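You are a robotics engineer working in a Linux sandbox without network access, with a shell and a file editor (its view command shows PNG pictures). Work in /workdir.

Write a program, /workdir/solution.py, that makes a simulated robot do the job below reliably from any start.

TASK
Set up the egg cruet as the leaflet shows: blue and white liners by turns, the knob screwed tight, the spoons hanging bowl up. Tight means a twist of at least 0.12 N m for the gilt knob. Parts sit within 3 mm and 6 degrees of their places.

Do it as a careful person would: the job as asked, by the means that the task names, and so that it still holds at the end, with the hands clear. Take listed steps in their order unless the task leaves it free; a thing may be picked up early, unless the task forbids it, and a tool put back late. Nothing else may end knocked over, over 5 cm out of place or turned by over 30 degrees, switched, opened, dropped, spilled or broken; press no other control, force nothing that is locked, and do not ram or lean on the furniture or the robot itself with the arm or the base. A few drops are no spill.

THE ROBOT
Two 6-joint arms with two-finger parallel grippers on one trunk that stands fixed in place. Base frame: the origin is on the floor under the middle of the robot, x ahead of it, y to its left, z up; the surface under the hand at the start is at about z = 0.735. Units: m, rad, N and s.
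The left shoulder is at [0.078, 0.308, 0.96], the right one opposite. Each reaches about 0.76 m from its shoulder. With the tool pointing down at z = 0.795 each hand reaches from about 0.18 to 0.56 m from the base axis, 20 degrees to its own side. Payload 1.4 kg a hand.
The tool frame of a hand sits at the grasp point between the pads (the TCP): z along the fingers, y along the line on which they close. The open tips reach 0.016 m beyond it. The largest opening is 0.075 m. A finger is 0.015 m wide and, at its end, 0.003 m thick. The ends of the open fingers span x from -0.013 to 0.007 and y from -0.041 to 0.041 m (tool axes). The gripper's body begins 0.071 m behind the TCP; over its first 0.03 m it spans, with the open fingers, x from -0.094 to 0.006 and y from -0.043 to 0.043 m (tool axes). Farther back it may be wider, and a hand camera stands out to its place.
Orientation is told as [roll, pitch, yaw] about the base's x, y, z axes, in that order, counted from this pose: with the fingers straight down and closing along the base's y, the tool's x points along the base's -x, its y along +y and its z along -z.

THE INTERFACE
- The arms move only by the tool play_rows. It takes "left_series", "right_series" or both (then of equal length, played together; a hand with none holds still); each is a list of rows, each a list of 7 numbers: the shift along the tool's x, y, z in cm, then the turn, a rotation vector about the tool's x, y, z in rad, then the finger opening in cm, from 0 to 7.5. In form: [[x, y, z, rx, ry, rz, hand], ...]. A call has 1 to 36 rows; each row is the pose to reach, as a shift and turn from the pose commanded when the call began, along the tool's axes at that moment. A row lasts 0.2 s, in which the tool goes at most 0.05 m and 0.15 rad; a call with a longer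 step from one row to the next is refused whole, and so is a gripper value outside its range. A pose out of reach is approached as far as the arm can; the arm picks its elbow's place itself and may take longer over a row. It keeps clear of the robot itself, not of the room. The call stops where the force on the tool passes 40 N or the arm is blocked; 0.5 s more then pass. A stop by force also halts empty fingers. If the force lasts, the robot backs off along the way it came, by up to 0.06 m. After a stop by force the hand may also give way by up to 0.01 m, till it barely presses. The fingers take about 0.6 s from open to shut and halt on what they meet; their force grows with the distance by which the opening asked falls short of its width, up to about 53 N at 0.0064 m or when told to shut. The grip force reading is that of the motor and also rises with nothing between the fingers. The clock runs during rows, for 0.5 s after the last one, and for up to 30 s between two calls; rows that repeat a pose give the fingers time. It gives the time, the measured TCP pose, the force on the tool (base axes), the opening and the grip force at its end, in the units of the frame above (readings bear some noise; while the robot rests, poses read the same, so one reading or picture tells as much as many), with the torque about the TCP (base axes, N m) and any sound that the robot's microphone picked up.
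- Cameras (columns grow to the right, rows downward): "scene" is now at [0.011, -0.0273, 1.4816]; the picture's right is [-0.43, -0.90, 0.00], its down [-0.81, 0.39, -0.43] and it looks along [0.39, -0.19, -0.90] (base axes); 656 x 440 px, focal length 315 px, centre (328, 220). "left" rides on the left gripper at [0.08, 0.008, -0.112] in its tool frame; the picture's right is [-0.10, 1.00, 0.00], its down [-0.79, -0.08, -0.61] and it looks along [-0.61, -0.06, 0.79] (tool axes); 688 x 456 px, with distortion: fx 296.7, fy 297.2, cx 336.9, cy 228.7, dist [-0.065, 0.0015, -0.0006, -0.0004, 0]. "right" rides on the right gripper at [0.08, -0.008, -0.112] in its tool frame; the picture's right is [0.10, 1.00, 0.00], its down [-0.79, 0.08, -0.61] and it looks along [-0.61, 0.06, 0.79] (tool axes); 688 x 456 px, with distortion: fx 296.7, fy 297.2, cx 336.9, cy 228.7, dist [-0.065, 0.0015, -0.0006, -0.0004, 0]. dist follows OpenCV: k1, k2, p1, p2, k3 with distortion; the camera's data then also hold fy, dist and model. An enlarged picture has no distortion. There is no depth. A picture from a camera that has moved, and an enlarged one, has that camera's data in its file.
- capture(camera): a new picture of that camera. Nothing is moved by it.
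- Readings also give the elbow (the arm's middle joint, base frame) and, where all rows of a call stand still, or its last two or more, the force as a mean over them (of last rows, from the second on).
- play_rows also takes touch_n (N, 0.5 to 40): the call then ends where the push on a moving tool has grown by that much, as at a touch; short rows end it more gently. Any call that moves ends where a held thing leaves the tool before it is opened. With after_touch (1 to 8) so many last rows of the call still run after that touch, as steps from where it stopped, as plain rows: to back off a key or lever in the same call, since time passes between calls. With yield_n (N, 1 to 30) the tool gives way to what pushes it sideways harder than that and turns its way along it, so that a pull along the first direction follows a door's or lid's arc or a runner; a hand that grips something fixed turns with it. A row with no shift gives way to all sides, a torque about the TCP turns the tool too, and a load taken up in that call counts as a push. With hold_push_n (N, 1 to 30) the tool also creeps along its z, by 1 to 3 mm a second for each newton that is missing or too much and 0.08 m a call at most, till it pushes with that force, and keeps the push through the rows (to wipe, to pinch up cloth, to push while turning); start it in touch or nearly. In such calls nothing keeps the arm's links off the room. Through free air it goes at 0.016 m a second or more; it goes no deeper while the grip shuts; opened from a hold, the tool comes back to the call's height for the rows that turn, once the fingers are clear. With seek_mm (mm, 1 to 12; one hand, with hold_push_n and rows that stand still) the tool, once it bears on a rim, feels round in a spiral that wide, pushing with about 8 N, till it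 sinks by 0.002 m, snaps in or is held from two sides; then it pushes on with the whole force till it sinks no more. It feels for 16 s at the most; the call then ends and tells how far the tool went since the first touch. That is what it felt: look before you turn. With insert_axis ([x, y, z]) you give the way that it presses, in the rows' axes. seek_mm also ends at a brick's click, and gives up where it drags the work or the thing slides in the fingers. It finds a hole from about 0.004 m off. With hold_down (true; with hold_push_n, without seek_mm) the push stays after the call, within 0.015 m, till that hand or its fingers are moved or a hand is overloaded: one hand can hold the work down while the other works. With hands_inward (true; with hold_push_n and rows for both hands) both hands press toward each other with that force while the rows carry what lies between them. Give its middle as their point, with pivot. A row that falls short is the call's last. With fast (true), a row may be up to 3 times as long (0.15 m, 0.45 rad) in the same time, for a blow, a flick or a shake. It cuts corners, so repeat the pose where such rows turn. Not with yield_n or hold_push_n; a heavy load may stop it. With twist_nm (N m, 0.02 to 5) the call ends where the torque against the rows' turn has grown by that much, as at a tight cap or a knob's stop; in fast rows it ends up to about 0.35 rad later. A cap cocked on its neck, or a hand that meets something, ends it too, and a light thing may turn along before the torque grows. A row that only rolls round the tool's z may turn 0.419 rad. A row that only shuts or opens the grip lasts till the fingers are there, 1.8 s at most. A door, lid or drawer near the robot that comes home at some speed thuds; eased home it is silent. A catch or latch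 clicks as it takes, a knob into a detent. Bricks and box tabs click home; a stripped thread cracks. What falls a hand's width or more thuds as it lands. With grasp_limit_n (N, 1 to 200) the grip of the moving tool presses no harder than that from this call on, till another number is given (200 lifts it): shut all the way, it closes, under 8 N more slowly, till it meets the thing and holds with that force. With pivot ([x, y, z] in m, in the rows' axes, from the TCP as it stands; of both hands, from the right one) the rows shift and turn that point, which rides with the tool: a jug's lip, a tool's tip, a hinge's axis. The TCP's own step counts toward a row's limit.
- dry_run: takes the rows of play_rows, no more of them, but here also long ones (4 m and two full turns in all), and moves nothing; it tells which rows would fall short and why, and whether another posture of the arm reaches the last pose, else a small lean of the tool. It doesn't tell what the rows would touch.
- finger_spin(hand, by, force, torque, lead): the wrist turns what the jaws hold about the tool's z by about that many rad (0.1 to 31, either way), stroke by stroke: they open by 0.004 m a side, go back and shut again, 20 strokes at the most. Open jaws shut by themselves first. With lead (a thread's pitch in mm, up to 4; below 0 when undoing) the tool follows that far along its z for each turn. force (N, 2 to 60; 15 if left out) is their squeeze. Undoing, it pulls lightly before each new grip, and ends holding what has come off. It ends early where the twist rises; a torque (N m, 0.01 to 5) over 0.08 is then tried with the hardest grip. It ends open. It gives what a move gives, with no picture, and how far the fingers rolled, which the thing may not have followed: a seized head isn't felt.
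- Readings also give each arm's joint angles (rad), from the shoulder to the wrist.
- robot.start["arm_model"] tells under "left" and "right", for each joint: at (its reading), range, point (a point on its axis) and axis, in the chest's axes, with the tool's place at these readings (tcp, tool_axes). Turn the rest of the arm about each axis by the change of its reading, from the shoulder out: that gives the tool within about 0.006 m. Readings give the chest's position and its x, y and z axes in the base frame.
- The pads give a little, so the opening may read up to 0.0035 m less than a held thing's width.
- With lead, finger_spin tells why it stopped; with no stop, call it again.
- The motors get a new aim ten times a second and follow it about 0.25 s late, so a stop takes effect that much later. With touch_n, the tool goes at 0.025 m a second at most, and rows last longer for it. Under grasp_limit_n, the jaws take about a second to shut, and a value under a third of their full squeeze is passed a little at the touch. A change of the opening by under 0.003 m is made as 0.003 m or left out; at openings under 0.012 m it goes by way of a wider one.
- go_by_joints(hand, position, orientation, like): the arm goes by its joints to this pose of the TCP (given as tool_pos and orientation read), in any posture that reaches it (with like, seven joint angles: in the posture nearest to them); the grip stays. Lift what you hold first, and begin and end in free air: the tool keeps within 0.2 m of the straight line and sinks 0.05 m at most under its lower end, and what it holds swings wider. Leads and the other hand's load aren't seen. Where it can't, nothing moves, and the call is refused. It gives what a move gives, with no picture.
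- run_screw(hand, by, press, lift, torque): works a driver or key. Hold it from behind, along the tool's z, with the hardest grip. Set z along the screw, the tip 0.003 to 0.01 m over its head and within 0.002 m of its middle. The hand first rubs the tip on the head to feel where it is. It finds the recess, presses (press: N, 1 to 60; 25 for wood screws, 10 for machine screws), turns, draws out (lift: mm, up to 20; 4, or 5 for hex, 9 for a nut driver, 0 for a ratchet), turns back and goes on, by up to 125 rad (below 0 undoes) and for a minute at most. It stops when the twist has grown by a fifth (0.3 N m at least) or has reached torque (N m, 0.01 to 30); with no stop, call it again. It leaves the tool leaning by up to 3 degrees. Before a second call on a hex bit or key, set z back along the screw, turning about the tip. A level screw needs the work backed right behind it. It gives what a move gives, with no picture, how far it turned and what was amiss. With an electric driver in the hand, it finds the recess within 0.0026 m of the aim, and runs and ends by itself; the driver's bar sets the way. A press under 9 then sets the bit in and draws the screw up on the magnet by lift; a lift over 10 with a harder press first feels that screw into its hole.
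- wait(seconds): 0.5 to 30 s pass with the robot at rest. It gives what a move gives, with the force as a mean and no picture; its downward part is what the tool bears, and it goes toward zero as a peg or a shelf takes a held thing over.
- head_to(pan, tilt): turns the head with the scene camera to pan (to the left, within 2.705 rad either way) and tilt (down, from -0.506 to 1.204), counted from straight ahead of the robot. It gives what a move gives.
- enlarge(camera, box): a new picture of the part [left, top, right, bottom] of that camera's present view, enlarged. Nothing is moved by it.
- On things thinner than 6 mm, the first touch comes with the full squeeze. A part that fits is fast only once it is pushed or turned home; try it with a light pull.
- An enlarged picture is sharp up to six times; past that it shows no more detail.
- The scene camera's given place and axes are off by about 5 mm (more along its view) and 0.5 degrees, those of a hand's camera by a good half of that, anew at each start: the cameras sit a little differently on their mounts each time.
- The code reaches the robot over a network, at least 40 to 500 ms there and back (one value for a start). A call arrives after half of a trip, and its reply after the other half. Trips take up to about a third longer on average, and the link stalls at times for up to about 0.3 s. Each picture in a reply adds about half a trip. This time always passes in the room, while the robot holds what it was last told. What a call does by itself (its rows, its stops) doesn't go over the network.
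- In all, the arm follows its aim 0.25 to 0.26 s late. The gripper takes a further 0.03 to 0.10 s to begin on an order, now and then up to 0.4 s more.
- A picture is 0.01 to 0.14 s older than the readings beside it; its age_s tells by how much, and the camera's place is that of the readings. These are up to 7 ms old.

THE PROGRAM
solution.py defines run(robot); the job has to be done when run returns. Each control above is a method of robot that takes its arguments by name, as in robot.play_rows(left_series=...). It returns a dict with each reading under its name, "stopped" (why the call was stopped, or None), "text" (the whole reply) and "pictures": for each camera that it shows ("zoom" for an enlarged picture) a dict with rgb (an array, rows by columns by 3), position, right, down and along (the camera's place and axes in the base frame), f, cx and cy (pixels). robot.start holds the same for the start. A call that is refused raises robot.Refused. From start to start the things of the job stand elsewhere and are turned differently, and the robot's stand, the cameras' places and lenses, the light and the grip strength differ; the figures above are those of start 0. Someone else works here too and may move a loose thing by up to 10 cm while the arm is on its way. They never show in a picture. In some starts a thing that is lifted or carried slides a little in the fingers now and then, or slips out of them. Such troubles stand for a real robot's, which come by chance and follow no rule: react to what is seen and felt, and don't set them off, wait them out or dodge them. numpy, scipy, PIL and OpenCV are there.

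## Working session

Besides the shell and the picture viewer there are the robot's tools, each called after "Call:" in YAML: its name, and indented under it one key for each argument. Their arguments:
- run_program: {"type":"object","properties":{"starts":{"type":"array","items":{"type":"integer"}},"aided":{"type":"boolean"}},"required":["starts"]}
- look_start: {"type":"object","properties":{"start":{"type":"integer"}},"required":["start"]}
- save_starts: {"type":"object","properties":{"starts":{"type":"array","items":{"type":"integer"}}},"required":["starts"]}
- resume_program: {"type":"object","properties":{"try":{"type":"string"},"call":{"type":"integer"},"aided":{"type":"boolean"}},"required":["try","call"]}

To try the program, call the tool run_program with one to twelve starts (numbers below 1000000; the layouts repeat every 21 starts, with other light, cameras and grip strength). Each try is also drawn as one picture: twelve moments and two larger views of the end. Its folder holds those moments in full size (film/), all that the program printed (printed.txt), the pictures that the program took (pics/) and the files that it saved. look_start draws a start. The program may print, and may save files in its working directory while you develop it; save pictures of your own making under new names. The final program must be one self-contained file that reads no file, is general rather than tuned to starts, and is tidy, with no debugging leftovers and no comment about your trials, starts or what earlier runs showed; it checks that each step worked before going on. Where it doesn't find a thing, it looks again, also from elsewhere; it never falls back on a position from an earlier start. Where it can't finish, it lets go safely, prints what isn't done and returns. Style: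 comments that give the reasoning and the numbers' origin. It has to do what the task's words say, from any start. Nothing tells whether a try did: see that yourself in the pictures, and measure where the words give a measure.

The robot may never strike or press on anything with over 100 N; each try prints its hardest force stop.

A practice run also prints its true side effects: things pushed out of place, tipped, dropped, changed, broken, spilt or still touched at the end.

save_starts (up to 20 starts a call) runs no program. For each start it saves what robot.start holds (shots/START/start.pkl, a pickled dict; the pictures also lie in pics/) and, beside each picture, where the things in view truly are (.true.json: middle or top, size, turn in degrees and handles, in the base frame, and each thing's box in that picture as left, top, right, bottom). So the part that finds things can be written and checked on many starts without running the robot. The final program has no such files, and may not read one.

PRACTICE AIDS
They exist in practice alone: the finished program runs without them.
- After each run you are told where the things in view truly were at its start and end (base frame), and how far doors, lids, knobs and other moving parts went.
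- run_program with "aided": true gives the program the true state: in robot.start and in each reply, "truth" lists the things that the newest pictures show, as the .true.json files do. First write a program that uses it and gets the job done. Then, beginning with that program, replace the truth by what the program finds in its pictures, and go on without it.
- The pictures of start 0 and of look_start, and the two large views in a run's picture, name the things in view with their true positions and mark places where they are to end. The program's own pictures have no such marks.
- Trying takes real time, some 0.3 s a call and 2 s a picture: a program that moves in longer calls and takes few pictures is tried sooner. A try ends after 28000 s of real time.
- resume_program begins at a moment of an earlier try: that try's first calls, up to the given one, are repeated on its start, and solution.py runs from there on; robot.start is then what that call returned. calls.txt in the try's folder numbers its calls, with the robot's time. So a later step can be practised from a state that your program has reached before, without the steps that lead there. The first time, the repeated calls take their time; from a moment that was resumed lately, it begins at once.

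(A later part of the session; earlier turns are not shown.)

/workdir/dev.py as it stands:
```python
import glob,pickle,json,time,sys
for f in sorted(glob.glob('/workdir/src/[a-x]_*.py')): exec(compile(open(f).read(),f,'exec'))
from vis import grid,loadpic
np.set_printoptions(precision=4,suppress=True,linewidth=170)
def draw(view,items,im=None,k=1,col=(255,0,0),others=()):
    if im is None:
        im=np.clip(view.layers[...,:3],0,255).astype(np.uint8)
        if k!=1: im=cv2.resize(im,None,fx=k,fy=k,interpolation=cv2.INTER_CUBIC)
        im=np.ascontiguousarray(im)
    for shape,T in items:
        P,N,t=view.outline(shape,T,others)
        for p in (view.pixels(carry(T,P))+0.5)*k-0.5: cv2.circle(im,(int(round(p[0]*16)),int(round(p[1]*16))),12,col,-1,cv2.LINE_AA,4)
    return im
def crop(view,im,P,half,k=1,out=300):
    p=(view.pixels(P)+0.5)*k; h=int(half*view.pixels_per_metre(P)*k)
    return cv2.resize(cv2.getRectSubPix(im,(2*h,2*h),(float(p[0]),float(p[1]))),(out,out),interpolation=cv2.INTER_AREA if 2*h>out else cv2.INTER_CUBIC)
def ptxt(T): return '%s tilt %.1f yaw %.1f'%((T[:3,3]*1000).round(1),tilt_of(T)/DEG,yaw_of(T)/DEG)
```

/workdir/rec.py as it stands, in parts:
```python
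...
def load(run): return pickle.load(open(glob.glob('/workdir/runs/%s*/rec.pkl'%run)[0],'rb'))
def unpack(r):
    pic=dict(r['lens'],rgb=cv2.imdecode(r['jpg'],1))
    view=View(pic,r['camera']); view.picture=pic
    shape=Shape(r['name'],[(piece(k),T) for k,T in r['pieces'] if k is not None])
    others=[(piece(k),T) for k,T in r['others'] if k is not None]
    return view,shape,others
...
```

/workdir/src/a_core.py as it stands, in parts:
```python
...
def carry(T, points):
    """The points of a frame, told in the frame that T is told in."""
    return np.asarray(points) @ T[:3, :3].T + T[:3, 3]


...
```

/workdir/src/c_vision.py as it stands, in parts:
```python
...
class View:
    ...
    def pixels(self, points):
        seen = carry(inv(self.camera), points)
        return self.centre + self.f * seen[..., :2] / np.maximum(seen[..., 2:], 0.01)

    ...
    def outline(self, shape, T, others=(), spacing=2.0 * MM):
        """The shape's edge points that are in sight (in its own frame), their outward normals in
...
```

```bash
cd /workdir; cat src/e_arm.py
```

```text
# ---------------------------------------------------------------- keeping clear

class Terrain:
    """The heights of all things over a grid. Each counts as solid down to the table, so that
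    whatever is clear of it at one height is clear all the way up."""

    CELL, LAYERS = 2 * MM, 14
    CORNER, SIZE = np.array([-0.2, -0.9]), (650, 900)

    def __init__(self, things, floor):
        self.floor = floor
        heights = np.zeros(self.SIZE, np.float32)
        for thing in things:
            points = carry(thing.pose, thing.shape.cloud)
            np.maximum.at(heights.ravel(), self.cells(points), np.float32(points[:, 2]))
        layers = []
        for k in range(self.LAYERS):  # crosses and squares by turns widen it evenly all round
            form = cv2.MORPH_CROSS if k % 2 else cv2.MORPH_RECT
            heights = cv2.dilate(heights, cv2.getStructuringElement(form, (3, 3))) + self.CELL
            layers.append(heights.ravel())
        self.layers = np.stack(layers, 1)

    def cells(self, points):
        index = ((points[..., :2] - self.CORNER) / self.CELL).astype(int)
        return np.ravel_multi_index((index[..., 0], index[..., 1]), self.SIZE, mode="clip")

    def depth(self, points):
        """How far the points have to rise to be clear of all things."""
        return max(0.0, float(np.max(self.layers[self.cells(points), 0] - points[:, 2])))

    def room(self, poses, cloud):
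        """For each pose of the cloud, its least distance from the things (up to 28 mm) and from the
        floor. What lies at or beyond the TCP is meant to come near the floor."""
        points = cloud @ poses[:, :3, :3].transpose(0, 2, 1) + poses[:, None, :3, 3]
        free = (points[..., 2:] > self.layers[self.cells(points)]).all(1).sum(1) * self.CELL
        above = points[..., 2] - self.floor + np.where(cloud[:, 2] > -0.012, 0.012, 0)
        return np.minimum(free, above.min(1))


@cache
def hand_cloud(millimetres):
    """Points on the hand, closer together on the fingers, which pass nearest to things."""
    coarse, fine = (hand_shape(millimetres).surface(spacing) for spacing in (0.016, 0.006))
    return np.vstack([coarse, fine[fine[:, 2] > -0.035]])


def crowding(room):
    """The cost of passing this near to a thing: the hand's place is sure to a few mm only."""
    return np.exp(-room / (5 * MM))


# ---------------------------------------------------------------- one arm with its hand and camera

class Arm:
    """Moves one hand in the world's frame. The joints' readings are off by constant angles, and the
    camera sits a little askew; both are worked out from sightings of known points."""

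    # Expected errors: six joints, the arm's footing (shift and tilt), the camera (shift and turn).
    ERRORS = np.r_[[0.04] * 6, [8 * MM] * 3, [0.005] * 3, [3 * MM] * 3, [0.005] * 3]
    TRAIL = np.array([2.8, 5.5, 2.0, 2.4, 3.3, 3.0]) * 1e-3  # rad: how far friction leaves each joint behind

    def __init__(self, robot, side):
        self.robot, self.side, start = robot, side, robot.start
        self.model = self.chain = Chain(start, side)
        self.lens, self.way = start["pictures"][side], 1 if side == "left" else -1
        self.load, self.load_width = None, 0.0  # the thing in the fingers, posed in the tool frame
        self.read(start)
        self.aim, self.lead, self.opening = self.q, 0.0, min(self.width, 0.075)
        self.told_mount = self.mount = inv(self.model.forward(self.q)[0]) @ camera_of(self.lens)
        self.came_at = 0.0  # the time at the end of its last travel
        self.errors, self.sightings, self.seen_tcp = np.zeros(len(self.ERRORS)), [], None

    def read(self, reply):
        axes = Rotation.from_euler("xyz", reply[self.side + "_orientation"]).as_matrix()
        self.q = self.model.postures(pose(reply[self.side + "_tool_pos"], axes @ FINGERS_DOWN))[0][0]
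        self.width, self.reply = reply[self.side + "_grip_width"], reply

    @property
    def tool(self):
        return self.chain.forward(self.q)[0]

    @property
    def aimed(self):
        return self.chain.forward(self.aim)[0]

    @property
    def solids(self):
        """What of the hand can hide things from its camera: the fingers."""
        return hand_shape(round(self.width / MM)).at(self.tool)[len(PALM):]

    # ------------------------------------------------------------ seeing and calibrating

    def look(self, points, margin=0.01):
        """An enlargement of the hand camera's picture round the points."""
        seen = carry(inv(self.tool @ self.mount), points)
        slopes, spare = seen[:, :2] / seen[:, 2:], margin / seen[:, 2:]
        slopes = np.clip(np.vstack([slopes - spare, slopes + spare]), -1.2, 1.2)
        slopes *= 1 + self.lens["dist"][0] * np.sum(slopes ** 2, 1, keepdims=True)
        picture = enlargement(self.robot, self.side, self.lens, slopes)
        self.q = self.model.postures(camera_of(picture) @ inv(self.told_mount))[0][0]
        return View(picture, self.tool @ self.mount)

    def with_errors(self, errors):
        centre = pose(self.model.points[0])
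        footing = centre @ nudged(np.eye(4), errors[6:12]) @ inv(centre)
        return Chain(self.robot.start, self.side, errors[:6], footing), nudged(self.told_mount, errors[12:])

    def calibrate(self, seen=(), true=(), spread=1.0 * MM):
        """Learns that the points which the camera now places at `seen` really lie at `true`."""
        for a, b in zip(seen, true):
            self.sightings.append((self.q, carry(inv(self.tool @ self.mount), a), b, spread))
        q, seen, true, spread = map(np.array, zip(*self.sightings))

        def misses(scaled):
            chain, mount = self.with_errors(scaled * self.ERRORS)
            cameras = chain.forward(q) @ mount
            miss = (cameras[:, :3, :3] @ seen[..., None])[..., 0] + cameras[:, :3, 3] - true
            tcp = [] if self.seen_tcp is None else carry(mount, self.seen_tcp) / (0.1 * MM)
            return np.r_[(miss / spread[:, None]).ravel(), tcp, scaled]

        self.errors = self.ERRORS * least_squares(misses, self.errors / self.ERRORS, loss="soft_l1",
                                                  f_scale=2, max_nfev=30).x
        self.chain, self.mount = self.with_errors(self.errors)

    # ------------------------------------------------------------ moving

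    def rows(self, postures):
        """The postures as the robot takes them: counted from the pose last commanded."""
        poses = inv(self.model.forward(self.aim + self.lead)[0]) @ self.model.forward(postures)
        return np.c_[100 * poses[:, :3, 3], rotvec(poses[:, :3, :3]), np.full(len(poses), 100 * self.opening)].tolist()

    def play(self, postures, step, **options):
        """Plays a path of postures in rows of at most `step` (m), gently at both ends. Each joint is
        led by as much as it trails through friction. Gives the reason of a stop."""
        postures = np.vstack([self.aim, postures])
        path = self.model.forward(postures)
        moves = np.array([difference(b, a) for a, b in zip(path, path[1:])])
        lengths = np.r_[0, np.cumsum(np.maximum(np.linalg.norm(moves[:, :3], axis=1) / step,
                                                np.linalg.norm(moves[:, 3:], axis=1) / 0.11) + 1e-9)]
        count = int(np.ceil(lengths[-1]))
        marks = np.r_[0.35, np.arange(1, count), count - 0.35, count] * lengths[-1] / count
        rows = np.transpose([np.interp(marks, lengths, joint) for joint in postures.T])
        for part in np.array_split(rows, -(-len(rows) // 36)):
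            aim, lead, led = self.aim, self.lead, []
            for q in part:
                kept = np.exp(-np.abs(q - aim) / 0.003)
                aim, lead = q, kept * lead + (1 - kept) * self.TRAIL * np.sign(q - aim)
                led.append(aim + lead)
            self.read(self.robot.play_rows(**{self.side + "_series": self.rows(led)}, **options))
            short = "out of reach" in self.reply["text"]  # as after a stop, the robot then aims at where it is
            self.aim, self.lead = (self.q, 0.0) if self.reply["stopped"] or short else (aim, lead)
            if self.load and self.width < 0.4 * self.load_width:
                name, self.load = self.load.shape.name, None
                raise Trouble(f"the {name} has slipped out of the fingers")
            if short:
                raise Trouble(f"the {self.side} arm has not got as far as it should")
            if self.reply["stopped"]:
                break
        return self.reply["stopped"]

    def line(self, start, goal):
        """Postures along the straight way from one pose to another, as far as they are in reach."""
        change = difference(goal, start)
        count = int(max(np.linalg.norm(change[:3]) / 0.01, np.linalg.norm(change[3:]) / 0.08)) + 1
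        return self.chain.inverse([nudged(start, change * (k + 1) / count) for k in range(count)])[0]

    def glide(self, goal, step=0.012, **options):
        return self.play(self.line(self.aimed, goal), step, **options)

    def sink(self, goal, step=0.008, **options):
        """A short move that makes up for the miss that the hand has now, as from a load's weight."""
        return self.glide(nudged(goal, difference(self.aimed, self.tool)), step, **options)

    def jaws(self, opening, **options):
        self.opening = float(np.clip(opening, 0, 0.075))
        row = [0.0] * 6 + [self.opening * 100]
        self.read(self.robot.play_rows(**{self.side + "_series": [row]}, **options))

    def lower(self, goal):
        """Sinks to the goal or till something bears; gives the height that is left. The arm is soft
        (1 N per mm or less), so missing by a cm presses gently. Its friction may feel like a touch,
        so one stop does not count."""
        if self.sink(goal, 0.004, touch_n=18):
            self.sink(goal, 0.004, touch_n=18)
        return self.tool[2, 3] - goal[2, 3]

    def rise(self, height, step=0.008):
        """Goes straight up, and makes up for it if a load drags the hand down. A load that hardly comes
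        along is held fast, as the knob is by its thread; it is let go before the stand gets dragged."""
        start, goal = self.tool, shifted(self.tool, height * UP)
        self.glide(goal, step)
        if self.load and (self.tool - start)[2, 3] < 0.3 * height:
            name, self.load = self.load.shape.name, None
            self.glide(start, step)
            raise Trouble(f"the {name} is held fast")
        if self.tool[2, 3] < goal[2, 3] - 5 * MM:
            self.sink(goal, step)

    def swing(self, axis, grip, angles, **options):
        """Turns the hand, which has the pose `grip` in the frame `axis`, about that frame's z."""
        offset = difference(self.aimed, self.tool)
        path = [nudged(T, offset) for T in axis @ spun(angles) @ grip]
        return self.play(self.chain.inverse(path)[0], 0.01, **options)

    def route(self, goal, terrain):
        """Postures that go up, across by the joints, and down to the goal, as high as the things in
        between call for."""
        cloud = hand_cloud(round(max(self.width, self.opening) / MM))
        if self.load:
            cloud = np.vstack([cloud, carry(self.load.pose, self.load.shape.cloud[::15])])

        def column(T, rise):  # near the end of reach it bends, and may then come near to things
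            postures = self.line(T, shifted(T, rise * UP))
            poses = self.chain.forward(postures)
            bent = flat(poses[:, :3, 3] - T[:3, 3]) > 3 * MM
            return rise, postures, terrain.room(poses, cloud)[bent].min(initial=1)

        ups, downs = ([column(T, rise) for rise in (0.0, 0.025, 0.055, 0.09, 0.13, 0.18)]
                      for T in (self.aimed, goal))
        lowest, path = np.inf, None
        for (rise, up, up_room), (fall, down, down_room) in product(ups, downs[1:]):
            cost = 3 * (rise + fall)
            if cost < lowest:
                across = np.linspace(up[-1], down[-1], 30)
                rooms = terrain.room(self.chain.forward(across), cloud)
                least = min(rooms.min(), up_room, down_room)
                cost += 5 * crowding(rooms).mean() + 5 * crowding(least)
                if cost < lowest and least > 0:
                    lowest, path = cost, np.vstack([up, across, down[::-1], self.chain.inverse(goal)[0]])
        if path is None:
            raise Trouble(f"the {self.side} hand has no clear way")
        return path

    def sketch(self, goal, terrain):
        """A few postures along the route, as many as a dry run takes."""
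        way = self.route(goal, terrain)
        return way[np.linspace(0, len(way) - 1, 16).astype(int)]

    def can_travel(self, goal, terrain):
        """Only the robot knows where the arm would meet its body."""
        with suppress(Trouble):
            reply = self.robot.dry_run(**{self.side + "_series": self.rows(self.sketch(goal, terrain))})
            return "fall short" not in reply["text"]
        return False

    def travel(self, goal, terrain):
        stop = self.play(self.route(goal, terrain), 0.03)
        self.came_at = self.reply["time_s"]
        if stop:
            raise Trouble(f"the {self.side} hand was stopped on its way ({stop})")


def enlargement(robot, camera, lens, slopes):
    """The camera's picture enlarged round the given directions, but not past its sharpness."""
    size = np.array(lens["rgb"].shape[1::-1])
    pixels = np.clip(slopes * lens["f"] + [lens["cx"], lens["cy"]], 0, size)
    half = size / 2 * np.clip(np.max(np.ptp(pixels, axis=0) / size), 1 / 6, 1)
    middle = np.clip((pixels.min(0) + pixels.max(0)) / 2, half, size - half)
    corners = [int(round(v)) for v in (*(middle - half), *(middle + half))]
    return robot.enlarge(camera=camera, box=corners)["pictures"]["zoom"]
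```

```bash
cd /workdir; awk '{n=$0; sub(/^\[ */,"",n); n=n+0} n>=415 && n<=459' runs/031_start4/log.txt | sed -E 's/ +/ /g' | cut -c1-190 | grep -v "stand \[" | head -50
```

```text
[415 569] SURVEY missing {} new 
[415 569] TAKE ring right cost 0.33 [ 628.9 -475.5 746.7] t6.6 y51 turn -60 pitch 40 -> [ 422.3 -205.2 850. ] t0.0 y-0 seat
[416 572] travel r err [2.2 1.3 0.5] [ 0.3 -0.1 -0. ] F [8.0, -2.6, -0.3] w 41.8 
[417 573] #195 ring 0.78 [-0.1 -1.7 -0.1] [0.1 0. 0.1]
[417 573] #196 ring 0.78 [ 0. 0. -0.] [ 0. -0. 0.]
[418 574] sink r err [-2.3 -0.9 -0. ] [-0.3 0.2 0.1] F [2.7, -0.6, 0.6] w 41.8 
[419 575] sink r err [-0.2 -0.1 -2.3] [ 0.1 -0. -0.2] F [-2.5, 1.0, 0.1] w 41.8 
[419 575] LEFT -2.3
[420 577] jaws w 28.6 f 38.5 F [-3.8, 1.2, 0.9]
[422 581] NOTE Trying again: the ring is held fast.
[423 582] jaws w 42.2 f 0.1 F [-2.1, 1.6, 1.0]
[425 584] sink r err [0.4 0.3 3. ] [-0.1 -0.3 -0. ] F [2.3, -0.2, -0.4] w 42.2 
[425 584] rise r err [ 0.4 0.3 -2. ] [-0. -0.2 -0. ] F [2.3, -0.2, -0.4] w 42.2 
[426 586] travel r err [-1. -2.5 1.1] [-0.3 0.1 -0.2] F [0.3, -1.6, 0.4] w 42.2 
[433 600] SURVEY missing {} new ring[ 626.8 -473. 747. ] t6.9 y-4
[433 600] TAKE ring right cost 0.33 [ 626.8 -473. 747. ] t6.9 y-4 turn 0 pitch 40 -> [ 422.3 -205.2 850. ] t0.0 y-0 seat
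[434 603] travel r err [1.1 2.3 1.9] [ 0.1 -0.1 0.2] F [3.4, -2.0, 1.4] w 42.2 
[435 604] #204 ring 0.78 [ 1. -1.7 1. ] [ 0.1 -0.1 0.1]
[435 604] #205 ring 0.78 [-0. 0. 0.] [0. 0. 0.]
[436 605] sink r err [-0.5 -1.5 -2.8] [ 0.1 0.3 -0.1] F [-5.0, 2.6, 1.0] w 42.2 
[437 606] sink r err [-0.2 0.2 1.1] [-0.1 -0.1 0. ] F [-4.8, 1.7, 1.6] w 42.2 
[437 606] LEFT 1.1
[438 608] jaws w 28.6 f 38.9 F [-2.3, 0.3, 0.7]
[440 612] NOTE Trying again: the ring is held fast.
[441 613] jaws w 42.2 f 0.0 F [-2.5, 1.7, 0.4]
[442 614] rise r err [ 0.2 1.7 -2.6] [ 0.1 -0.1 0.1] F [4.5, -2.6, -0.4] w 42.2 
[443 616] travel r err [-1.1 0.5 -0. ] [-0.2 0. -0.1] F [1.7, -3.6, 1.3] w 42.2 
[450 627] SURVEY missing {} new ring[ 627. -472. 746.] t6.7 y1
[450 627] TAKE ring right cost 0.74 [ 627. -472. 746.] t6.7 y1 turn -30 pitch 40 -> [ 422.3 -205.2 850. ] t0.0 y-0 seat
[451 630] travel r err [-1.9 -1.6 0.6] [ 0. 0. -0.3] F [-7.2, 1.4, 1.5] w 42.2 
[452 631] #213 ring 0.77 [ 0.2 -2.2 0.7] [-0.2 0.1 -0.1]
[452 631] #214 ring 0.78 [ 0. -0. -0.] [-0. -0. 0.]
[453 632] sink r err [ 1. 1.4 -1.1] [-0.1 0.1 0.1] F [-3.4, 0.5, 0.4] w 42.2 
[454 633] sink r err [ 0.4 -0.2 -0.4] [0.2 0.2 0.1] F [6.5, -0.9, -0.9] w 42.2 
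[454 633] LEFT -0.4
[455 635] jaws w 29.2 f 39.1 F [-6.2, 1.5, 0.5]
[457 638] sink r err [ 0.5 -0.4 0.3] [ 0.2 -0.2 0. ] F [-9.3, 3.8, -0.9] w 29.2 
[457 638] rise r err [ -6.5 1.6 -11.6] [0.7 1.7 0.1] F [-9.3, 3.8, -0.9] w 29.2 
[459 639] jaws w 35.4 f 0.0 F [1.3, -0.5, -0.3]
```

```bash
cd /workdir; cat src/f_plan.py; sed -n 1,50p src/a_core.py
```

```text
# ---------------------------------------------------------------- choosing hand and grip

PAD = np.array([-1, 0, 10]) * MM  # the middle of the pads' last 12 mm, in the tool frame
TIP_CORNERS = np.array([[-5, 0, 16], [7, 0, 16]]) * MM
WRIST = np.array([-44, 0, -220]) * MM
KNOB_WIDTH = 27 * MM  # across its head
JAW_PLAY = 14 * MM  # the jaws come down this much wider than the thing
HOVER = 35 * MM  # from this high over a grip the camera sees the whole thing, and no finger is near it

# A grip closes across the thing's axis. It is pitched against that axis and turned about it.
PITCHES = np.arange(-180, 180, 5) * DEG
TURNS = spun(np.arange(24) * 15 * DEG)

# What each of the TURNS costs, with one row for each way in which the thing can sit in the jaws.
ROUND = np.zeros((1, 24))
SIXFOLD = np.where(np.arange(24) % 4 == np.arange(4)[:, None], 0, np.inf)
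# A spoon's bowl is held by its edges (rows 0 and 2) or, more firmly, by its faces. Those turn into
# line with the pads from 30 degrees off. The leaflet shows all hollows facing outward.
OFF_LINE = np.abs(wrap(np.arange(24) - 6 * np.arange(4)[:, None], 24))
SPOON_TAKING = np.where(OFF_LINE <= [[0], [2], [0], [2]],
                        0.03 * OFF_LINE ** 2 + [[0.3], [0], [0.3], [0]], np.inf)
SPOON_SETTING = np.where(OFF_LINE == 0, 0, 0.7 + 0.03 * OFF_LINE)

# widths: between the pads, for each row; height: of PAD on the axis; lowest: the tips stay above it;
# squeeze: in N
Handling = namedtuple("Handling", "widths height lowest squeeze taking setting")
LINER_HANDLING = Handling([41.2 * MM], 30 * MM, 23 * MM, 20, ROUND, ROUND)
HANDLING = {
    CUP: Handling([45.2 * MM], 36 * MM, 0.0, 25, ROUND, ROUND),
    BLUE_LINER: LINER_HANDLING,
    WHITE_LINER: LINER_HANDLING,
    RING: Handling([28 * MM] * 4, 13 * MM, 8 * MM, 40, SIXFOLD, SIXFOLD),
    KNOB: Handling([41.2 * MM], 27 * MM, 0.0, 45, ROUND, ROUND),
    SPOON: Handling([22 * MM, 4.5 * MM] * 2, 95 * MM, 0.0, 25, SPOON_TAKING, SPOON_SETTING),
}

# The pitches (degrees) between which the camera sees a part's foot meet its seat: below them the
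# fingers hide it, above them the view is too flat, or the tip of a spoon is out of the picture.
SEEN_FROM = {SPOON: (-17, 52), KNOB: (-7, 72)}

# Where a part is or is to go: its pose, how far it rises to come clear, and the seat if it is one.
Place = namedtuple("Place", "pose entry seat")
# grip: the tool's pose in the thing's frame; end_cost: the part of the cost that falls on the place
Plan = namedtuple("Plan", "cost end_cost arm thing grip place")


def grip_at(shape, pitch):
    """The tool's pose on an upright thing, closing along its y and pitched about that line."""
    handling, R = HANDLING[shape], leaning(0, pitch)
    below = -((TIP_CORNERS - PAD) @ R[2]).min()
    return pose(max(handling.height, handling.lowest + below) * UP - R @ PAD, R)


@cache
def all_grips(shape):
    """By pitch and turn. After the pitches come two grips on the ends, for a thing that lies
    crosswise so far out that the fingers have to point at it."""
    grips = [grip_at(shape, pitch) for pitch in PITCHES]
    for way in (1, -1) if shape is not SPOON else ():
        R = leaning(0, np.pi / 2) @ turn(way * np.pi / 2 * UP)
        grips.append(pose(shape.cloud[:, 2].max() / 2 * UP - R @ PAD, R))
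    return TURNS[None] @ np.array(grips)[:, None]


def pose_costs(arm, width, tools, entry, terrain, margin=3 * MM):
    """How good each tool pose is to come down to from above `entry`: inf if it can't be done. Far
    from things and from the end of reach is good, and so are level jaws and a straight wrist."""
    costs = np.full(tools.shape[:-2], np.inf)
    fine = (np.abs(tools[..., 2, 1]) < 0.3) & (tools[..., 2, 2] < -0.35)
    if fine.any():
        raised = tools[fine]
        raised[:, 2, 3] += max(entry + 0.015, HOVER)
        (q, low), (_, high) = arm.chain.inverse(tools[fine]), arm.chain.inverse(raised)
        reserve = np.minimum(low, high)
        costs[fine] = (np.exp(-np.maximum(reserve, 0) / (8 * MM)) + 3 * raised[:, 2, 1] ** 2
                       + 0.6 * (1 + raised[:, 2, 2]) + 0.02 * q[:, 5] ** 2
                       + 0.05 * (q[:, 4] - np.pi / 2) ** 2 + np.where(reserve > margin, 0, np.inf))
    fine = np.isfinite(costs)
    if fine.any():
        room = terrain.room(tools[fine], hand_cloud(round((width + JAW_PLAY) / MM)))
        costs[fine] += np.where(room > max(margin, 0), 3 * crowding(room), np.inf)
    return costs


def grip_costs(arms, shape, place, terrain):
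    """The cost of each grip on a thing at this place, by arm, pitch, row and turn."""
    tools, widths = place.pose @ all_grips(shape), HANDLING[shape].widths
    costs = {width: [pose_costs(arm, width, tools, place.entry, terrain) for arm in arms]
             for width in set(widths)}
    costs = np.stack([costs[width] for width in widths], 2)
    if place.seat:
        grips = all_grips(shape)[:, 0]
        pitches = np.arctan2(grips[:, 0, 2], -grips[:, 2, 2])
        low, high = np.multiply(SEEN_FROM.get(shape, (-42, 67)), DEG)
        extreme = np.abs(2 * pitches - low - high) / (high - low)
        costs += np.where(extreme < 1, 0.7 * extreme ** 4, np.inf)[:, None, None]
    return costs


def move_costs(shape, starts, ends):
    """For each pair of places, given by their grip costs, the cost of the best grip for both."""
    starts, ends = ((np.array(costs) + extra).min(-1).reshape(len(costs), -1) for costs, extra
                    in ((starts, HANDLING[shape].taking), (ends, HANDLING[shape].setting)))
    return (starts[:, None] + ends).min(2)


def best_plan(arms, thing, start, end, place):
    handling = HANDLING[thing.shape]
    end = (end + handling.setting).min(-1)
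    costs = start + handling.taking + end[..., None]
    arm, pitch, row, turn_ = np.unravel_index(np.argmin(costs), costs.shape)
    return Plan(costs.min(), end[arm, pitch, row], arms[arm], thing,
                all_grips(thing.shape)[pitch, turn_], place)


class Planner:
    """Finds the next move. Each move takes one part and sets it down, in one grip."""

    DETOUR = 2.0  # what a second move costs: as much as passing 2 mm from a thing

    def __init__(self, scene, arms):
        self.scene, self.arms, self.random = scene, arms, np.random.default_rng(0)

    def terrain(self, *without):
        return Terrain([thing for thing in self.scene.things if thing not in without],
                       self.scene.middle[2])

    def terrain_for(self, arm):
        """All things, and the other hand."""
        hands = [Thing(hand_shape(60), other.tool) for other in self.arms if other is not arm]
        return Terrain(self.scene.things + hands, self.scene.middle[2])

    def terrain_at(self, T):
        """All but a part at T and what it is in or on, which the fingers are meant to come close to."""
        return self.terrain(*[thing for thing in self.scene.things
                              if flat(thing.pose[:3, 3] - T[:3, 3]) < 0.012])

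    def place_of(self, thing):
        return Place(thing.pose, self.terrain(thing).depth(carry(thing.pose, thing.shape.cloud)), None)

    def places(self, seats):
        return [Place(self.scene.pose_on(seat), seat.entry, seat) for seat in seats]

    def spare_places(self, shape, tilt=LYING):
        """Ways to put the part down on the mat. The knob is too top-heavy to be stood up there."""
        upright = [] if shape in (KNOB, SPOON) else [resting(shape, 0, 0)]
        lying = [] if shape is RING else [resting(shape, tilt, k * np.pi / 4) for k in range(8)]
        return [Place(shifted(T, spot), 0.0, None)
                for spot in self.scene.free_spots(5) for T in upright + lying]

    def costs_at(self, shape, place):
        terrain = self.terrain_at(place.pose)
        lowest = carry(place.pose, shape.cloud)[:, 2].min()  # beside the mat the table is lower
        terrain.floor = np.clip(lowest, terrain.floor + TABLE - MAT, terrain.floor)
        return grip_costs(self.arms, shape, place, terrain)

    def next_move(self, seats, whim):
        """Pairs the loose parts with the seats and picks a pair. `whim` is how much
        chance may weigh in, so that a move that has failed is not tried the same way for ever."""
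        shapes, plans, stuck = dict.fromkeys(seat.shape for seat in seats), [], []
        loose = self.scene.loose(*shapes)  # one that has fallen onto the stand is in the way: it goes first
        loose = [thing for thing in loose if flat(thing.middle - self.scene.middle) < 0.11] or loose
        for shape in shapes:
            things = [thing for thing in loose if thing.shape is shape]
            if not things:
                continue
            goals = self.places([seat for seat in seats if seat.shape is shape])
            starts = [self.costs_at(shape, self.place_of(thing)) for thing in things]
            for start in starts:
                start += whim * sum(self.random.random(size) for size in np.diag(start.shape).clip(1))
            ends = [self.costs_at(shape, goal) for goal in goals]
            costs = move_costs(shape, starts, ends)
            ways = [[flat(thing.middle - goal.pose[:3, 3]) ** 2 for goal in goals] for thing in things]
            for i, j in zip(*linear_sum_assignment(np.minimum(costs, 20) + ways)):
                plans.append(best_plan(self.arms, things[i], starts[i], ends[j], goals[j]))
                stuck.append((things[i], starts[i], ends))
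        if not plans:
            raise NotFound(f"no {seats[0].shape.name} is to be seen")
        easy = [plan for plan in plans if plan.cost < 2 * self.DETOUR + 2 * whim]
        if easy:  # as the work goes on, parts get easier to take and seats harder to get at
            return min(easy, key=lambda plan: plan.cost - 2 * plan.end_cost)
        best = min(plans + [self.detour(*case) for case in stuck], key=lambda plan: plan.cost)
        if not np.isfinite(best.cost):
            raise Trouble(f"no hand can bring the {best.thing.shape.name} to its place")
        return best

    def detour(self, thing, start, ends):
        """The first move of the best way by up to three stops on the mat, where the part can be
        taken anew: from another side or by the other hand."""
        shape, places, terrain = thing.shape, self.spare_places(thing.shape), self.terrain(thing)
        stops = [grip_costs(self.arms, shape, place, terrain) for place in places]
        between, rest = move_costs(shape, stops, stops), move_costs(shape, stops, ends).min(1)
        for _ in range(2):
            rest = np.minimum(rest, (between + rest).min(1) + self.DETOUR)
        costs = move_costs(shape, [start], stops)[0] + rest + self.DETOUR
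        k = np.argmin(costs)
        return best_plan(self.arms, thing, start, stops[k], places[k])._replace(cost=costs[k])

    def stroke(self, knob):
        """The arm, the grip to begin with and the angle for turning the knob as far as may be in one
        go. A pitch of 10 degrees or so keeps the arm nearly still, and the camera off the cups."""
        costs = self.costs_at(KNOB, Place(knob.pose, 0.0, knob.seat))[:, :len(PITCHES), 0]
        costs += ((PITCHES - 12 * DEG) / (20 * DEG))[:, None] ** 2
        for count in range(11, 2, -1):
            sums = sum(np.roll(costs, k, -1) for k in range(count))  # over so many turns, clockwise
            if np.isfinite(sums).any():
                arm, pitch, first = np.unravel_index(np.argmin(sums), sums.shape)
                return self.arms[arm], all_grips(KNOB)[pitch, first], (count - 1) * 15 * DEG
        raise Trouble("no hand can turn the knob")
from collections import Counter, namedtuple
from contextlib import suppress
from copy import copy
from functools import cache, cached_property
from itertools import product

import cv2
import numpy as np
from scipy.linalg import eigvalsh
from scipy.ndimage import maximum_filter
from scipy.optimize import least_squares, linear_sum_assignment
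from scipy.spatial import ConvexHull, cKDTree
from scipy.spatial.transform import Rotation

MM = 1e-3
DEG = np.pi / 180
UP = np.array([0.0, 0.0, 1.0])
FINGERS_DOWN = np.diag([-1.0, 1.0, -1.0])  # the tool's axes at orientation [0, 0, 0]


class Trouble(Exception):
    """A step did not work out; the text says what was seen or felt."""


class NotFound(Trouble):
    """A part that is needed has not been seen anywhere."""


# ---------------------------------------------------------------- poses (4 x 4 matrices)

def pose(position=(0, 0, 0), rotation=np.eye(3)):
    T = np.eye(4)
    T[:3, :3], T[:3, 3] = rotation, position
    return T


def turn(rotvec):
    return Rotation.from_rotvec(np.array(rotvec, float)).as_matrix()


def rotvec(R):
    return Rotation.from_matrix(np.array(R)).as_rotvec()


def inv(T):
    return np.linalg.inv(T)


def carry(T, points):
    """The points of a frame, told in the frame that T is told in."""
```

```bash
cd /workdir; show(){ awk -v a=$2 -v b=$3 '{n=$0; sub(/^\[ */,"",n); n=n+0} n>=a && n<=b' runs/$1/log.txt | sed -E 's/ +/ /g; s/^\[ ?([0-9]+) [0-9]+\]/\1/' | grep -E "TAKE|HELD|LINED|LEFT|NOTE|HELPER|ACROSS|ENTER|play" | cut -c1-130; }; show 031_start4 535 602 | head -48; echo; show 031_start10 812 882 | grep -v "play\|ACROSS"| head -40
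```

```text
535 TAKE knob right cost 0.09 [ 534.4 -412.5 753.5] t0.8 y180 turn 165 pitch 15 -> [ 422.3 -205.2 862. ] t0.0 y-0 seat
539 LEFT -0.5
543 HELPER across 0.93 far 0.31
548 #319 ACROSS 0.33 [ 3.1 1. -3.4] [-1.1 1.9 0.2]
548 HELD [ 3.1 1.1 -4.7] [-0.8 2.1 0.1] firm 0.41
554 #325 ACROSS 0.39 [0.4 0.1 0.6] [-0.2 -0.6 0.2]
554 HELD [ 0.3 -0.1 0.2] [-0.4 -0.2 0.2] firm 0.55
555 LINED [-0.5 -0.4 11.7] [ 0.1 -0.2 -0.2] target [0.5 0.1 0.7] [-0.4 0.6 -0.4]
556 LEFT 6.7
556 NOTE missed
562 #331 ACROSS 0.39 [0.7 0.2 0.5] [ 0.2 -0.7 -0. ]
562 HELD [ 0.2 -0.4 -0.3] [-0.1 -0.1 -0.1] firm 0.51
568 #337 ACROSS 0.39 [-0.5 -0. 0.8] [-0.1 0.3 0.1]
568 HELD [-0.5 0.3 0.4] [0.2 0.2 0.1] firm 0.54
570 LINED [-0.1 -0.4 9.9] [ 0.1 -0.1 0.1] target [ 1.2 -1. -0.5] [-0.2 0.3 -0.6]
571 LEFT 7.6
571 NOTE missed
577 #343 ACROSS 0.38 [-0.2 -0.2 0.5] [-1.1 2.1 0.2]
577 HELD [-1.6 -0.9 -0.2] [-1.9 4. 0.2] firm 0.52
583 #349 ACROSS 0.39 [ 0.2 -0.1 0.6] [-0.8 0.4 0.3]
583 HELD [ 0. -0.2 -0. ] [-0.6 0. 0.2] firm 0.60
586 LINED [ 0. -0.2 9.2] [0.2 0.2 0.1] target [-1.3 -2.2 1.3] [ 0.1 0.6 -0.2]
587 LEFT 5.8
587 NOTE missed
593 #355 ACROSS 0.38 [-0.6 -0.2 0.3] [-1. 2.2 0.1]
593 HELD [-1.4 -0.6 -0.3] [-1.3 3. 0.1] firm 0.63
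599 #361 ACROSS 0.38 [-0.2 -0.1 0.2] [-0.1 0.8 -0.1]
599 HELD [ 0. -0. -0.] [ 0.1 -0. -0.2] firm 0.70
601 LINED [-0.2 -0.2 10.2] [-0.1 0.3 0.3] target [2.5 0.8 1. ] [-0.2 0.5 -0.1]
602 LEFT 0.7

815 LEFT 0.7
819 HELPER across 0.87 far 0.32
824 HELD [-0.5 6.1 1.6] [0.1 0.1 1. ] firm 0.76
830 HELD [0.1 0.1 0.1] [-0.1 -0.2 -0.4] firm 0.83
833 LINED [ 1.5 -0.6 77.3] [-0.2 -0.2 0.4] target [ 3.3 -0.8 0.2] [-0.8 -0.2 -0.5]
834 LEFT 8.9
834 NOTE missed
840 HELD [-0.1 -0.1 -0.1] [-0. 0. -0.1] firm 0.84
846 HELD [ 0. -0.1 0. ] [-0.1 0. 0.2] firm 0.86
849 LINED [ 2.2 -0.3 77.1] [-0.1 -0.2 -0.2] target [ 2.1 -2.3 0.4] [-0.9 -0.1 -0.7]
850 LEFT 9.0
850 NOTE missed
856 HELD [-0.2 -0.4 -0. ] [-0. 0.2 -0.4] firm 0.83
862 HELD [0. 0.5 0.1] [ 0.2 -0. -0.1] firm 0.83
865 LINED [ 0.3 0.6 76.5] [-0. 0. 0.1] target [3.2 1.6 0.7] [-0.7 -0.1 -0.7]
866 LEFT 8.9
866 NOTE missed
872 HELD [ 0.1 -0.4 -0. ] [-0.4 -0.1 -0.4] firm 0.79
878 HELD [ 0. 0.3 -0.2] [ 0.6 0. -0.4] firm 0.82
880 LINED [-0.1 0.6 76.2] [ 0.1 -0.2 0. ] target [ 1.8 -3.9 0.2] [-0.5 -0.1 -0.9]
881 LEFT 9.1
881 NOTE missed
882 NOTE Trying again: the spoon does not go onto its seat.
```

```bash
cd /workdir; cat rec.py; awk -v a=812 -v b=852 '{n=$0; sub(/^\[ */,"",n); n=n+0} n>=a && n<=b' runs/031_start10/log.txt | sed -E 's/ +/ /g; s/^\[ ?([0-9]+) [0-9]+\]/\1/' | cut -c1-140 | head -64; grep -E "TAKE spoon|missed|ENTER spoon" runs/031_start10/log.txt | sed -E 's/ +/ /g' | cut -c1-150 | head -24
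```

```text
import sys
from dev import *
def piece(key):
    if key is None: return None
    name,i=key
    return (hand_shape(0) if name=='hand' else globals()[name]).pieces[i][0]
def load(run): return pickle.load(open(glob.glob('/workdir/runs/%s*/rec.pkl'%run)[0],'rb'))
def unpack(r):
    pic=dict(r['lens'],rgb=cv2.imdecode(r['jpg'],1))
    view=View(pic,r['camera']); view.picture=pic
    shape=Shape(r['name'],[(piece(k),T) for k,T in r['pieces'] if k is not None])
    others=[(piece(k),T) for k,T in r['others'] if k is not None]
    return view,shape,others
def show(r,guess=True,im=None,raw=False):
    view,shape,others=unpack(r)
    if im is None: im=view.picture['rgb'].copy()
    if raw: return im
    if guess: im=draw(view,[(shape,r['guesses'][len(r['guesses'])//2])],im,col=(0,160,255),others=others)
    return draw(view,[(shape,r['pose'])],im,others=others)
if __name__=='__main__':
    R=load(sys.argv[1]); ims=[]
    guess='-g' in sys.argv
    ids=[a for a in sys.argv[2:] if a[0]!='-']
    for k in ids:
        im=None
        for j in k.rstrip('r').split('+'): r=R[int(j)]; im=show(r,guess,im,k.endswith('r'))
        cv2.putText(im,'#%s %s %.2f'%(k,r['name'],r['score']),(5,22),0,0.7,(255,255,0),2)
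        ims.append(cv2.resize(im,(688,456)))
    n=1 if len(ims)==1 else 2 if len(ims)<=4 else 3
    while len(ims)%n: ims.append(np.zeros_like(ims[0]))
    im=np.vstack([np.hstack(ims[i:i+n]) for i in range(0,len(ims),n)])
    if n==3: im=cv2.resize(im,None,fx=0.75,fy=0.75,interpolation=cv2.INTER_AREA)
    cv2.imwrite('pics/r.png',im[...,::-1])
812 travel l err [-0.2 -6.4 -4.2] [-0.2 0.8 -0.2] F [7.3, -2.5, 0.2] w 36.2 
813 #462 rack 0.58 [-9.2 6.2 -3.3] [0.2 1. 0. ]
813 #463 spoon 0.79 [ 2.2 3. -2. ] [-0.3 0.5 -2.1]
814 sink l err [0.6 2.4 2.7] [-0.1 -0.7 -0.1] F [4.6, -2.8, -0.1] w 36.2 
815 sink l err [ 0.1 -0.2 0.7] [0. 0. 0.2] F [3.2, -1.5, 0.2] w 36.2 
815 LEFT 0.7
816 jaws w 4.3 f 27.9 F [1.7, -1.2, 0.9]
817 rise l err [ 0.2 -2.7 -0.9] [0.1 0.3 0.1] F [-7.8, 3.2, -2.1] w 4.3 
818 travel l err [-0.8 -1. -1.3] [ 0.3 0.5 -0.2] F [3.3, -2.3, 0.1] w 4.3 
819 travel r err [-1. -1.4 1.5] [0.4 0.1 0.4] F [2.0, 0.7, 1.8] w 74.9 
819 HELPER across 0.87 far 0.32
820 #464 stand 0.66 [ 1.3 -3.2 1.1] [-1. 0.4 -0.6]
821 #465 ring 0.76 [ 0.2 0.2 -0.2] [ 0.6 -0.4 -0. ]
821 ringyaw left 1.8
822 #466 stand 0.65 [-0.3 -0.6 0.3] [ 0.2 -0.1 -0. ]
823 #467 ring 0.77 [-0.8 0.2 0.2] [-0.3 0.2 -0. ]
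823 ringyaw right 1.5
824 #468 spoon 0.78 [-0.5 5.4 2.2] [-1.1 0.1 0.3]
824 #469 ACROSS 0.39 [0. 1.9 2.2] [-1.7 -0. 1. ]
824 HELD [-0.5 6.1 1.6] [0.1 0.1 1. ] firm 0.76
824 play 1.8
825 sink l err [0.6 0.5 1.4] [-0.3 -0.3 0.2] F [0.8, -0.5, 0.5] w 4.3 
826 #470 stand 0.63 [ 3.2 -1.7 -0.4] [-0.8 -0.2 -0.5]
827 #471 ring 0.77 [0.2 0.4 0.5] [0.4 0. 0. ]
827 ringyaw left 2.0
828 #472 stand 0.65 [-0.3 -0.7 0.3] [ 0.2 -0.1 -0.1]
829 #473 ring 0.76 [-0.5 0.3 0. ] [-0.2 0.1 0. ]
829 ringyaw right 1.5
830 #474 spoon 0.79 [ 0. -2. 0.2] [-1.4 -0. 0.1]
830 #475 ACROSS 0.41 [-0.1 -2.4 -0.1] [-1.7 0. -0.4]
830 HELD [0.1 0.1 0.1] [-0.1 -0.2 -0.4] firm 0.83
830 play 2.0
831 sink l err [-1.7 1.1 -3.5] [-0. 0.4 -0.2] F [1.8, -1.1, 0.0] w 4.3 
832 sink l err [-1.6 0. 2. ] [ 0. 0. -0.2] F [-1.4, 1.0, -1.2] w 4.3 
833 sink l err [ 1.1 -0.3 1.2] [-0.2 -0.2 0.4] F [0.5, -0.1, 0.7] w 4.3 
833 LINED [ 1.5 -0.6 77.3] [-0.2 -0.2 0.4] target [ 3.3 -0.8 0.2] [-0.8 -0.2 -0.5]
834 sink l err [0.9 0.5 8.9] [-0.4 -0.7 -0. ] F [-6.4, 4.6, 0.0] w 4.3 
834 LEFT 8.9
834 NOTE missed
835 rise l err [-1. -2. -4.] [-0.1 0.5 -0.3] F [-2.7, 1.2, -1.5] w 4.3 
836 #476 stand 0.62 [ 1.1 -2.8 0.4] [-0.9 0.5 -0.6]
837 #477 ring 0.78 [ 0. 0.3 -0.1] [ 0.6 -0.5 0. ]
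837 ringyaw left -7.5
838 #478 stand 0.66 [-0.3 -0.8 0.4] [ 0.2 -0.1 -0.1]
839 #479 ring 0.78 [-0.5 0.3 0.1] [-0.2 0.1 0. ]
839 ringyaw right 1.5
840 #480 spoon 0.83 [-0.3 -2.6 -0.5] [-1. 0.2 0.2]
840 #481 ACROSS 0.41 [-0.1 -2.2 -0.3] [-1.3 0. -0.3]
840 HELD [-0.1 -0.1 -0.1] [-0. 0. -0.1] firm 0.84
840 play -7.5
841 sink l err [-0.7 2. 3.2] [-0.2 -0.3 -0.1] F [0.7, -0.2, -0.1] w 4.3 
842 #482 stand 0.60 [ 2. -3.3 -0.3] [-0.9 -0.1 -0.7]
843 #483 ring 0.80 [0.2 0.6 0.7] [ 0.5 -0.1 0. ]
843 ringyaw left 2.0
844 #484 stand 0.60 [ 0. -0.8 0.3] [ 0.2 -0.2 -0.1]
845 #485 ring 0.77 [-0.7 0.3 0.1] [-0.2 0.2 0. ]
845 ringyaw right 1.4
846 #486 spoon 0.84 [-0.2 -3.6 -0.8] [-1.1 0.2 0.1]
846 #487 ACROSS 0.41 [-0. -1.8 -0.2] [-1.3 -0. 0.1]
846 HELD [ 0. -0.1 0. ] [-0.1 0. 0.2] firm 0.86
846 play 2.0
847 sink l err [-2.5 -0. -0.4] [0.1 0. 0. ] F [-6.5, 5.2, -2.9] w 4.3 
848 sink l err [1.4 0.6 2.6] [ 0.1 -0.2 0.2] F [0.7, 0.1, -0.6] w 4.3 
849 sink l err [ 1.8 -0.1 1.1] [-0.1 -0.2 -0.2] F [4.5, -3.0, 1.2] w 4.3 
[234 331] NOTE missed
[247 353] NOTE missed
[746 1241] TAKE spoon left cost 1.94 [549.3 112.9 741.8] t0.2 y-0 turn -75 pitch 30 -> [439.5 -81.6 774.8] t0.0 y120 seat
[773 1366] TAKE spoon left cost 1.00 [549.4 212.9 741.8] t0.2 y-0 turn -75 pitch 25 -> [399.5 -81.6 774.8] t0.0 y60 seat
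[805 1445] ENTER spoon ok [-0.1 -0.1 0. ] [ 0.3 -0.2 -15.2] firm 0.67 play 1.1
[811 1458] TAKE spoon left cost 1.17 [549.5 262.9 741.8] t0.2 y-0 turn 75 pitch 35 -> [459.5 -46.2 774.8] t0.0 y-179 seat
[834 1510] NOTE missed
[850 1542] NOTE missed
[866 1574] NOTE missed
[881 1604] NOTE missed
[918 1692] ENTER spoon ok [-0.7 1.6 0.3] [ 0.2 0.6 -1. ] firm 0.76 play -0.6
[924 1704] TAKE spoon left cost 0.98 [549.6 312.9 741.8] t0.2 y-0 turn 75 pitch 25 -> [399.9 -12.1 774.8] t0.0 y-61 seat
[955 1862] TAKE spoon left cost 1.31 [549.3 162.9 741.8] t0.2 y-0 turn 0 pitch 20 -> [399.9 -12.1 774.8] t0.0 y-61 seat
[976 1908] NOTE missed
[1001 1963] ENTER spoon ok [ 1.8 0. -0.4] [ 0.2 -0. 10.7] firm 0.72 play -0.3
[1007 1976] TAKE spoon left cost 0.96 [549.2 62.9 741.7] t0.2 y-0 turn -60 pitch 30 -> [379.6 -46.7 774.8] t0.0 y-0 seat
[1030 2029] NOTE missed
[1056 2089] ENTER spoon ok [1.6 0. 0. ] [ 0.3 -0.8 -14.1] firm 0.74 play -0.8
[1062 2099] TAKE spoon left cost 5.91 [522.4 220.6 740.2] t86.5 y-151 turn 180 pitch 60 -> [ 388.1 -275.4 742.8] t85.0 y135 RELAY
[1233 2806] TAKE spoon left cost 6.32 [526.5 124.4 734.9] t86.4 y-102 turn 180 pitch 85 -> [488.2 213.1 742.8] t85.0 y180 RELAY
[1272 2944] TAKE spoon left cost 5.87 [493.4 207.6 743.7] t86.5 y-129 turn 180 pitch 60 -> [ 388.1 -275.4 742.8] t85.0 y135 RELAY
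[1312 3078] TAKE spoon right cost 5.57 [ 397.2 -266.2 745.6] t90.9 y39 turn 180 pitch 90 -> [ 319.6 -238.3 742.8] t85.0 y-90 RELAY
[1329 3103] TAKE spoon right cost 5.57 [ 397.2 -266.2 745.6] t90.9 y39 turn 180 pitch 90 -> [ 319.6 -238.3 742.8] t85.0 y-90 RELAY
```

```bash
cd /workdir; export OMP_NUM_THREADS=1 OPENBLAS_NUM_THREADS=1; python rec.py 031_start10 471r 471 473 474 475 477
```

```text
(no output)
```

View /workdir/pics/r.png

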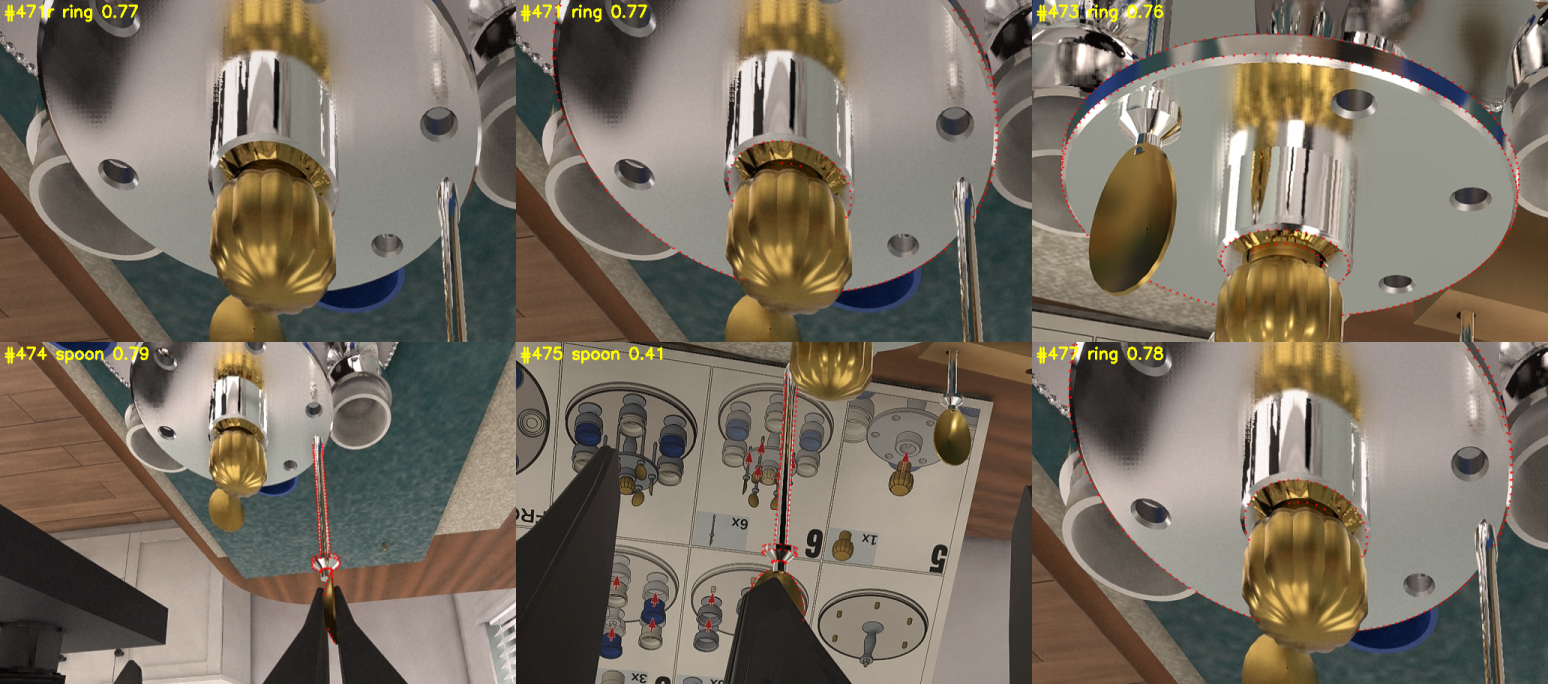

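```bash
cd /workdir; export OMP_NUM_THREADS=1 OPENBLAS_NUM_THREADS=1; cat > /tmp/v.py <<'E'
from rec import *
R=load(sys.argv[1]); ims=[]
for k in map(int,sys.argv[2:]):
    r=R[k]; v,s,o=unpack(r)
    px=v.pixels(carry(r['pose'],np.array([[0,0,0],[0,0,.08]])))
    c=px.mean(0).astype(int); x0=max(c[0]-45,0); y0=max(int(px[:,1].min())-20,0)
    raw=v.picture['rgb'][y0:y0+300,x0:x0+90]; raw=cv2.resize(raw,None,fx=3,fy=3,interpolation=cv2.INTER_CUBIC)
    pts,_,_=v.outline(s,r['pose'],o); im=raw.copy()
    for p in (v.pixels(carry(r['pose'],pts))-[x0,y0]+0.5)*3: cv2.circle(im,tuple(np.round(p).astype(int)),1,(255,0,0),-1)
    for i in (raw,im): ims.append(cv2.copyMakeBorder(i,0,900-i.shape[0],0,270-i.shape[1],0))
cv2.imwrite('pics/r.png',np.hstack(ims)[...,::-1])
E
PYTHONPATH=. python /tmp/v.py 031_start10 475 481 474
```

```text
Traceback (most recent call last):
  File "/tmp/v.py", line 1, in <module>
    from rec import *
  File "/workdir/rec.py", line 2, in <module>
    from dev import *
  File "/workdir/dev.py", line 2, in <module>
    for f in sorted(glob.glob('/workdir/src/[a-x]_*.py')): exec(compile(open(f).read(),f,'exec'))
                                                           ~~~~^^^^^^^^^^^^^^^^^^^^^^^^^^^^^^^^^^
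  File "/workdir/src/a_core.py", line 7, in <module>
    import cv2
ModuleNotFoundError: No module named 'cv2'
```

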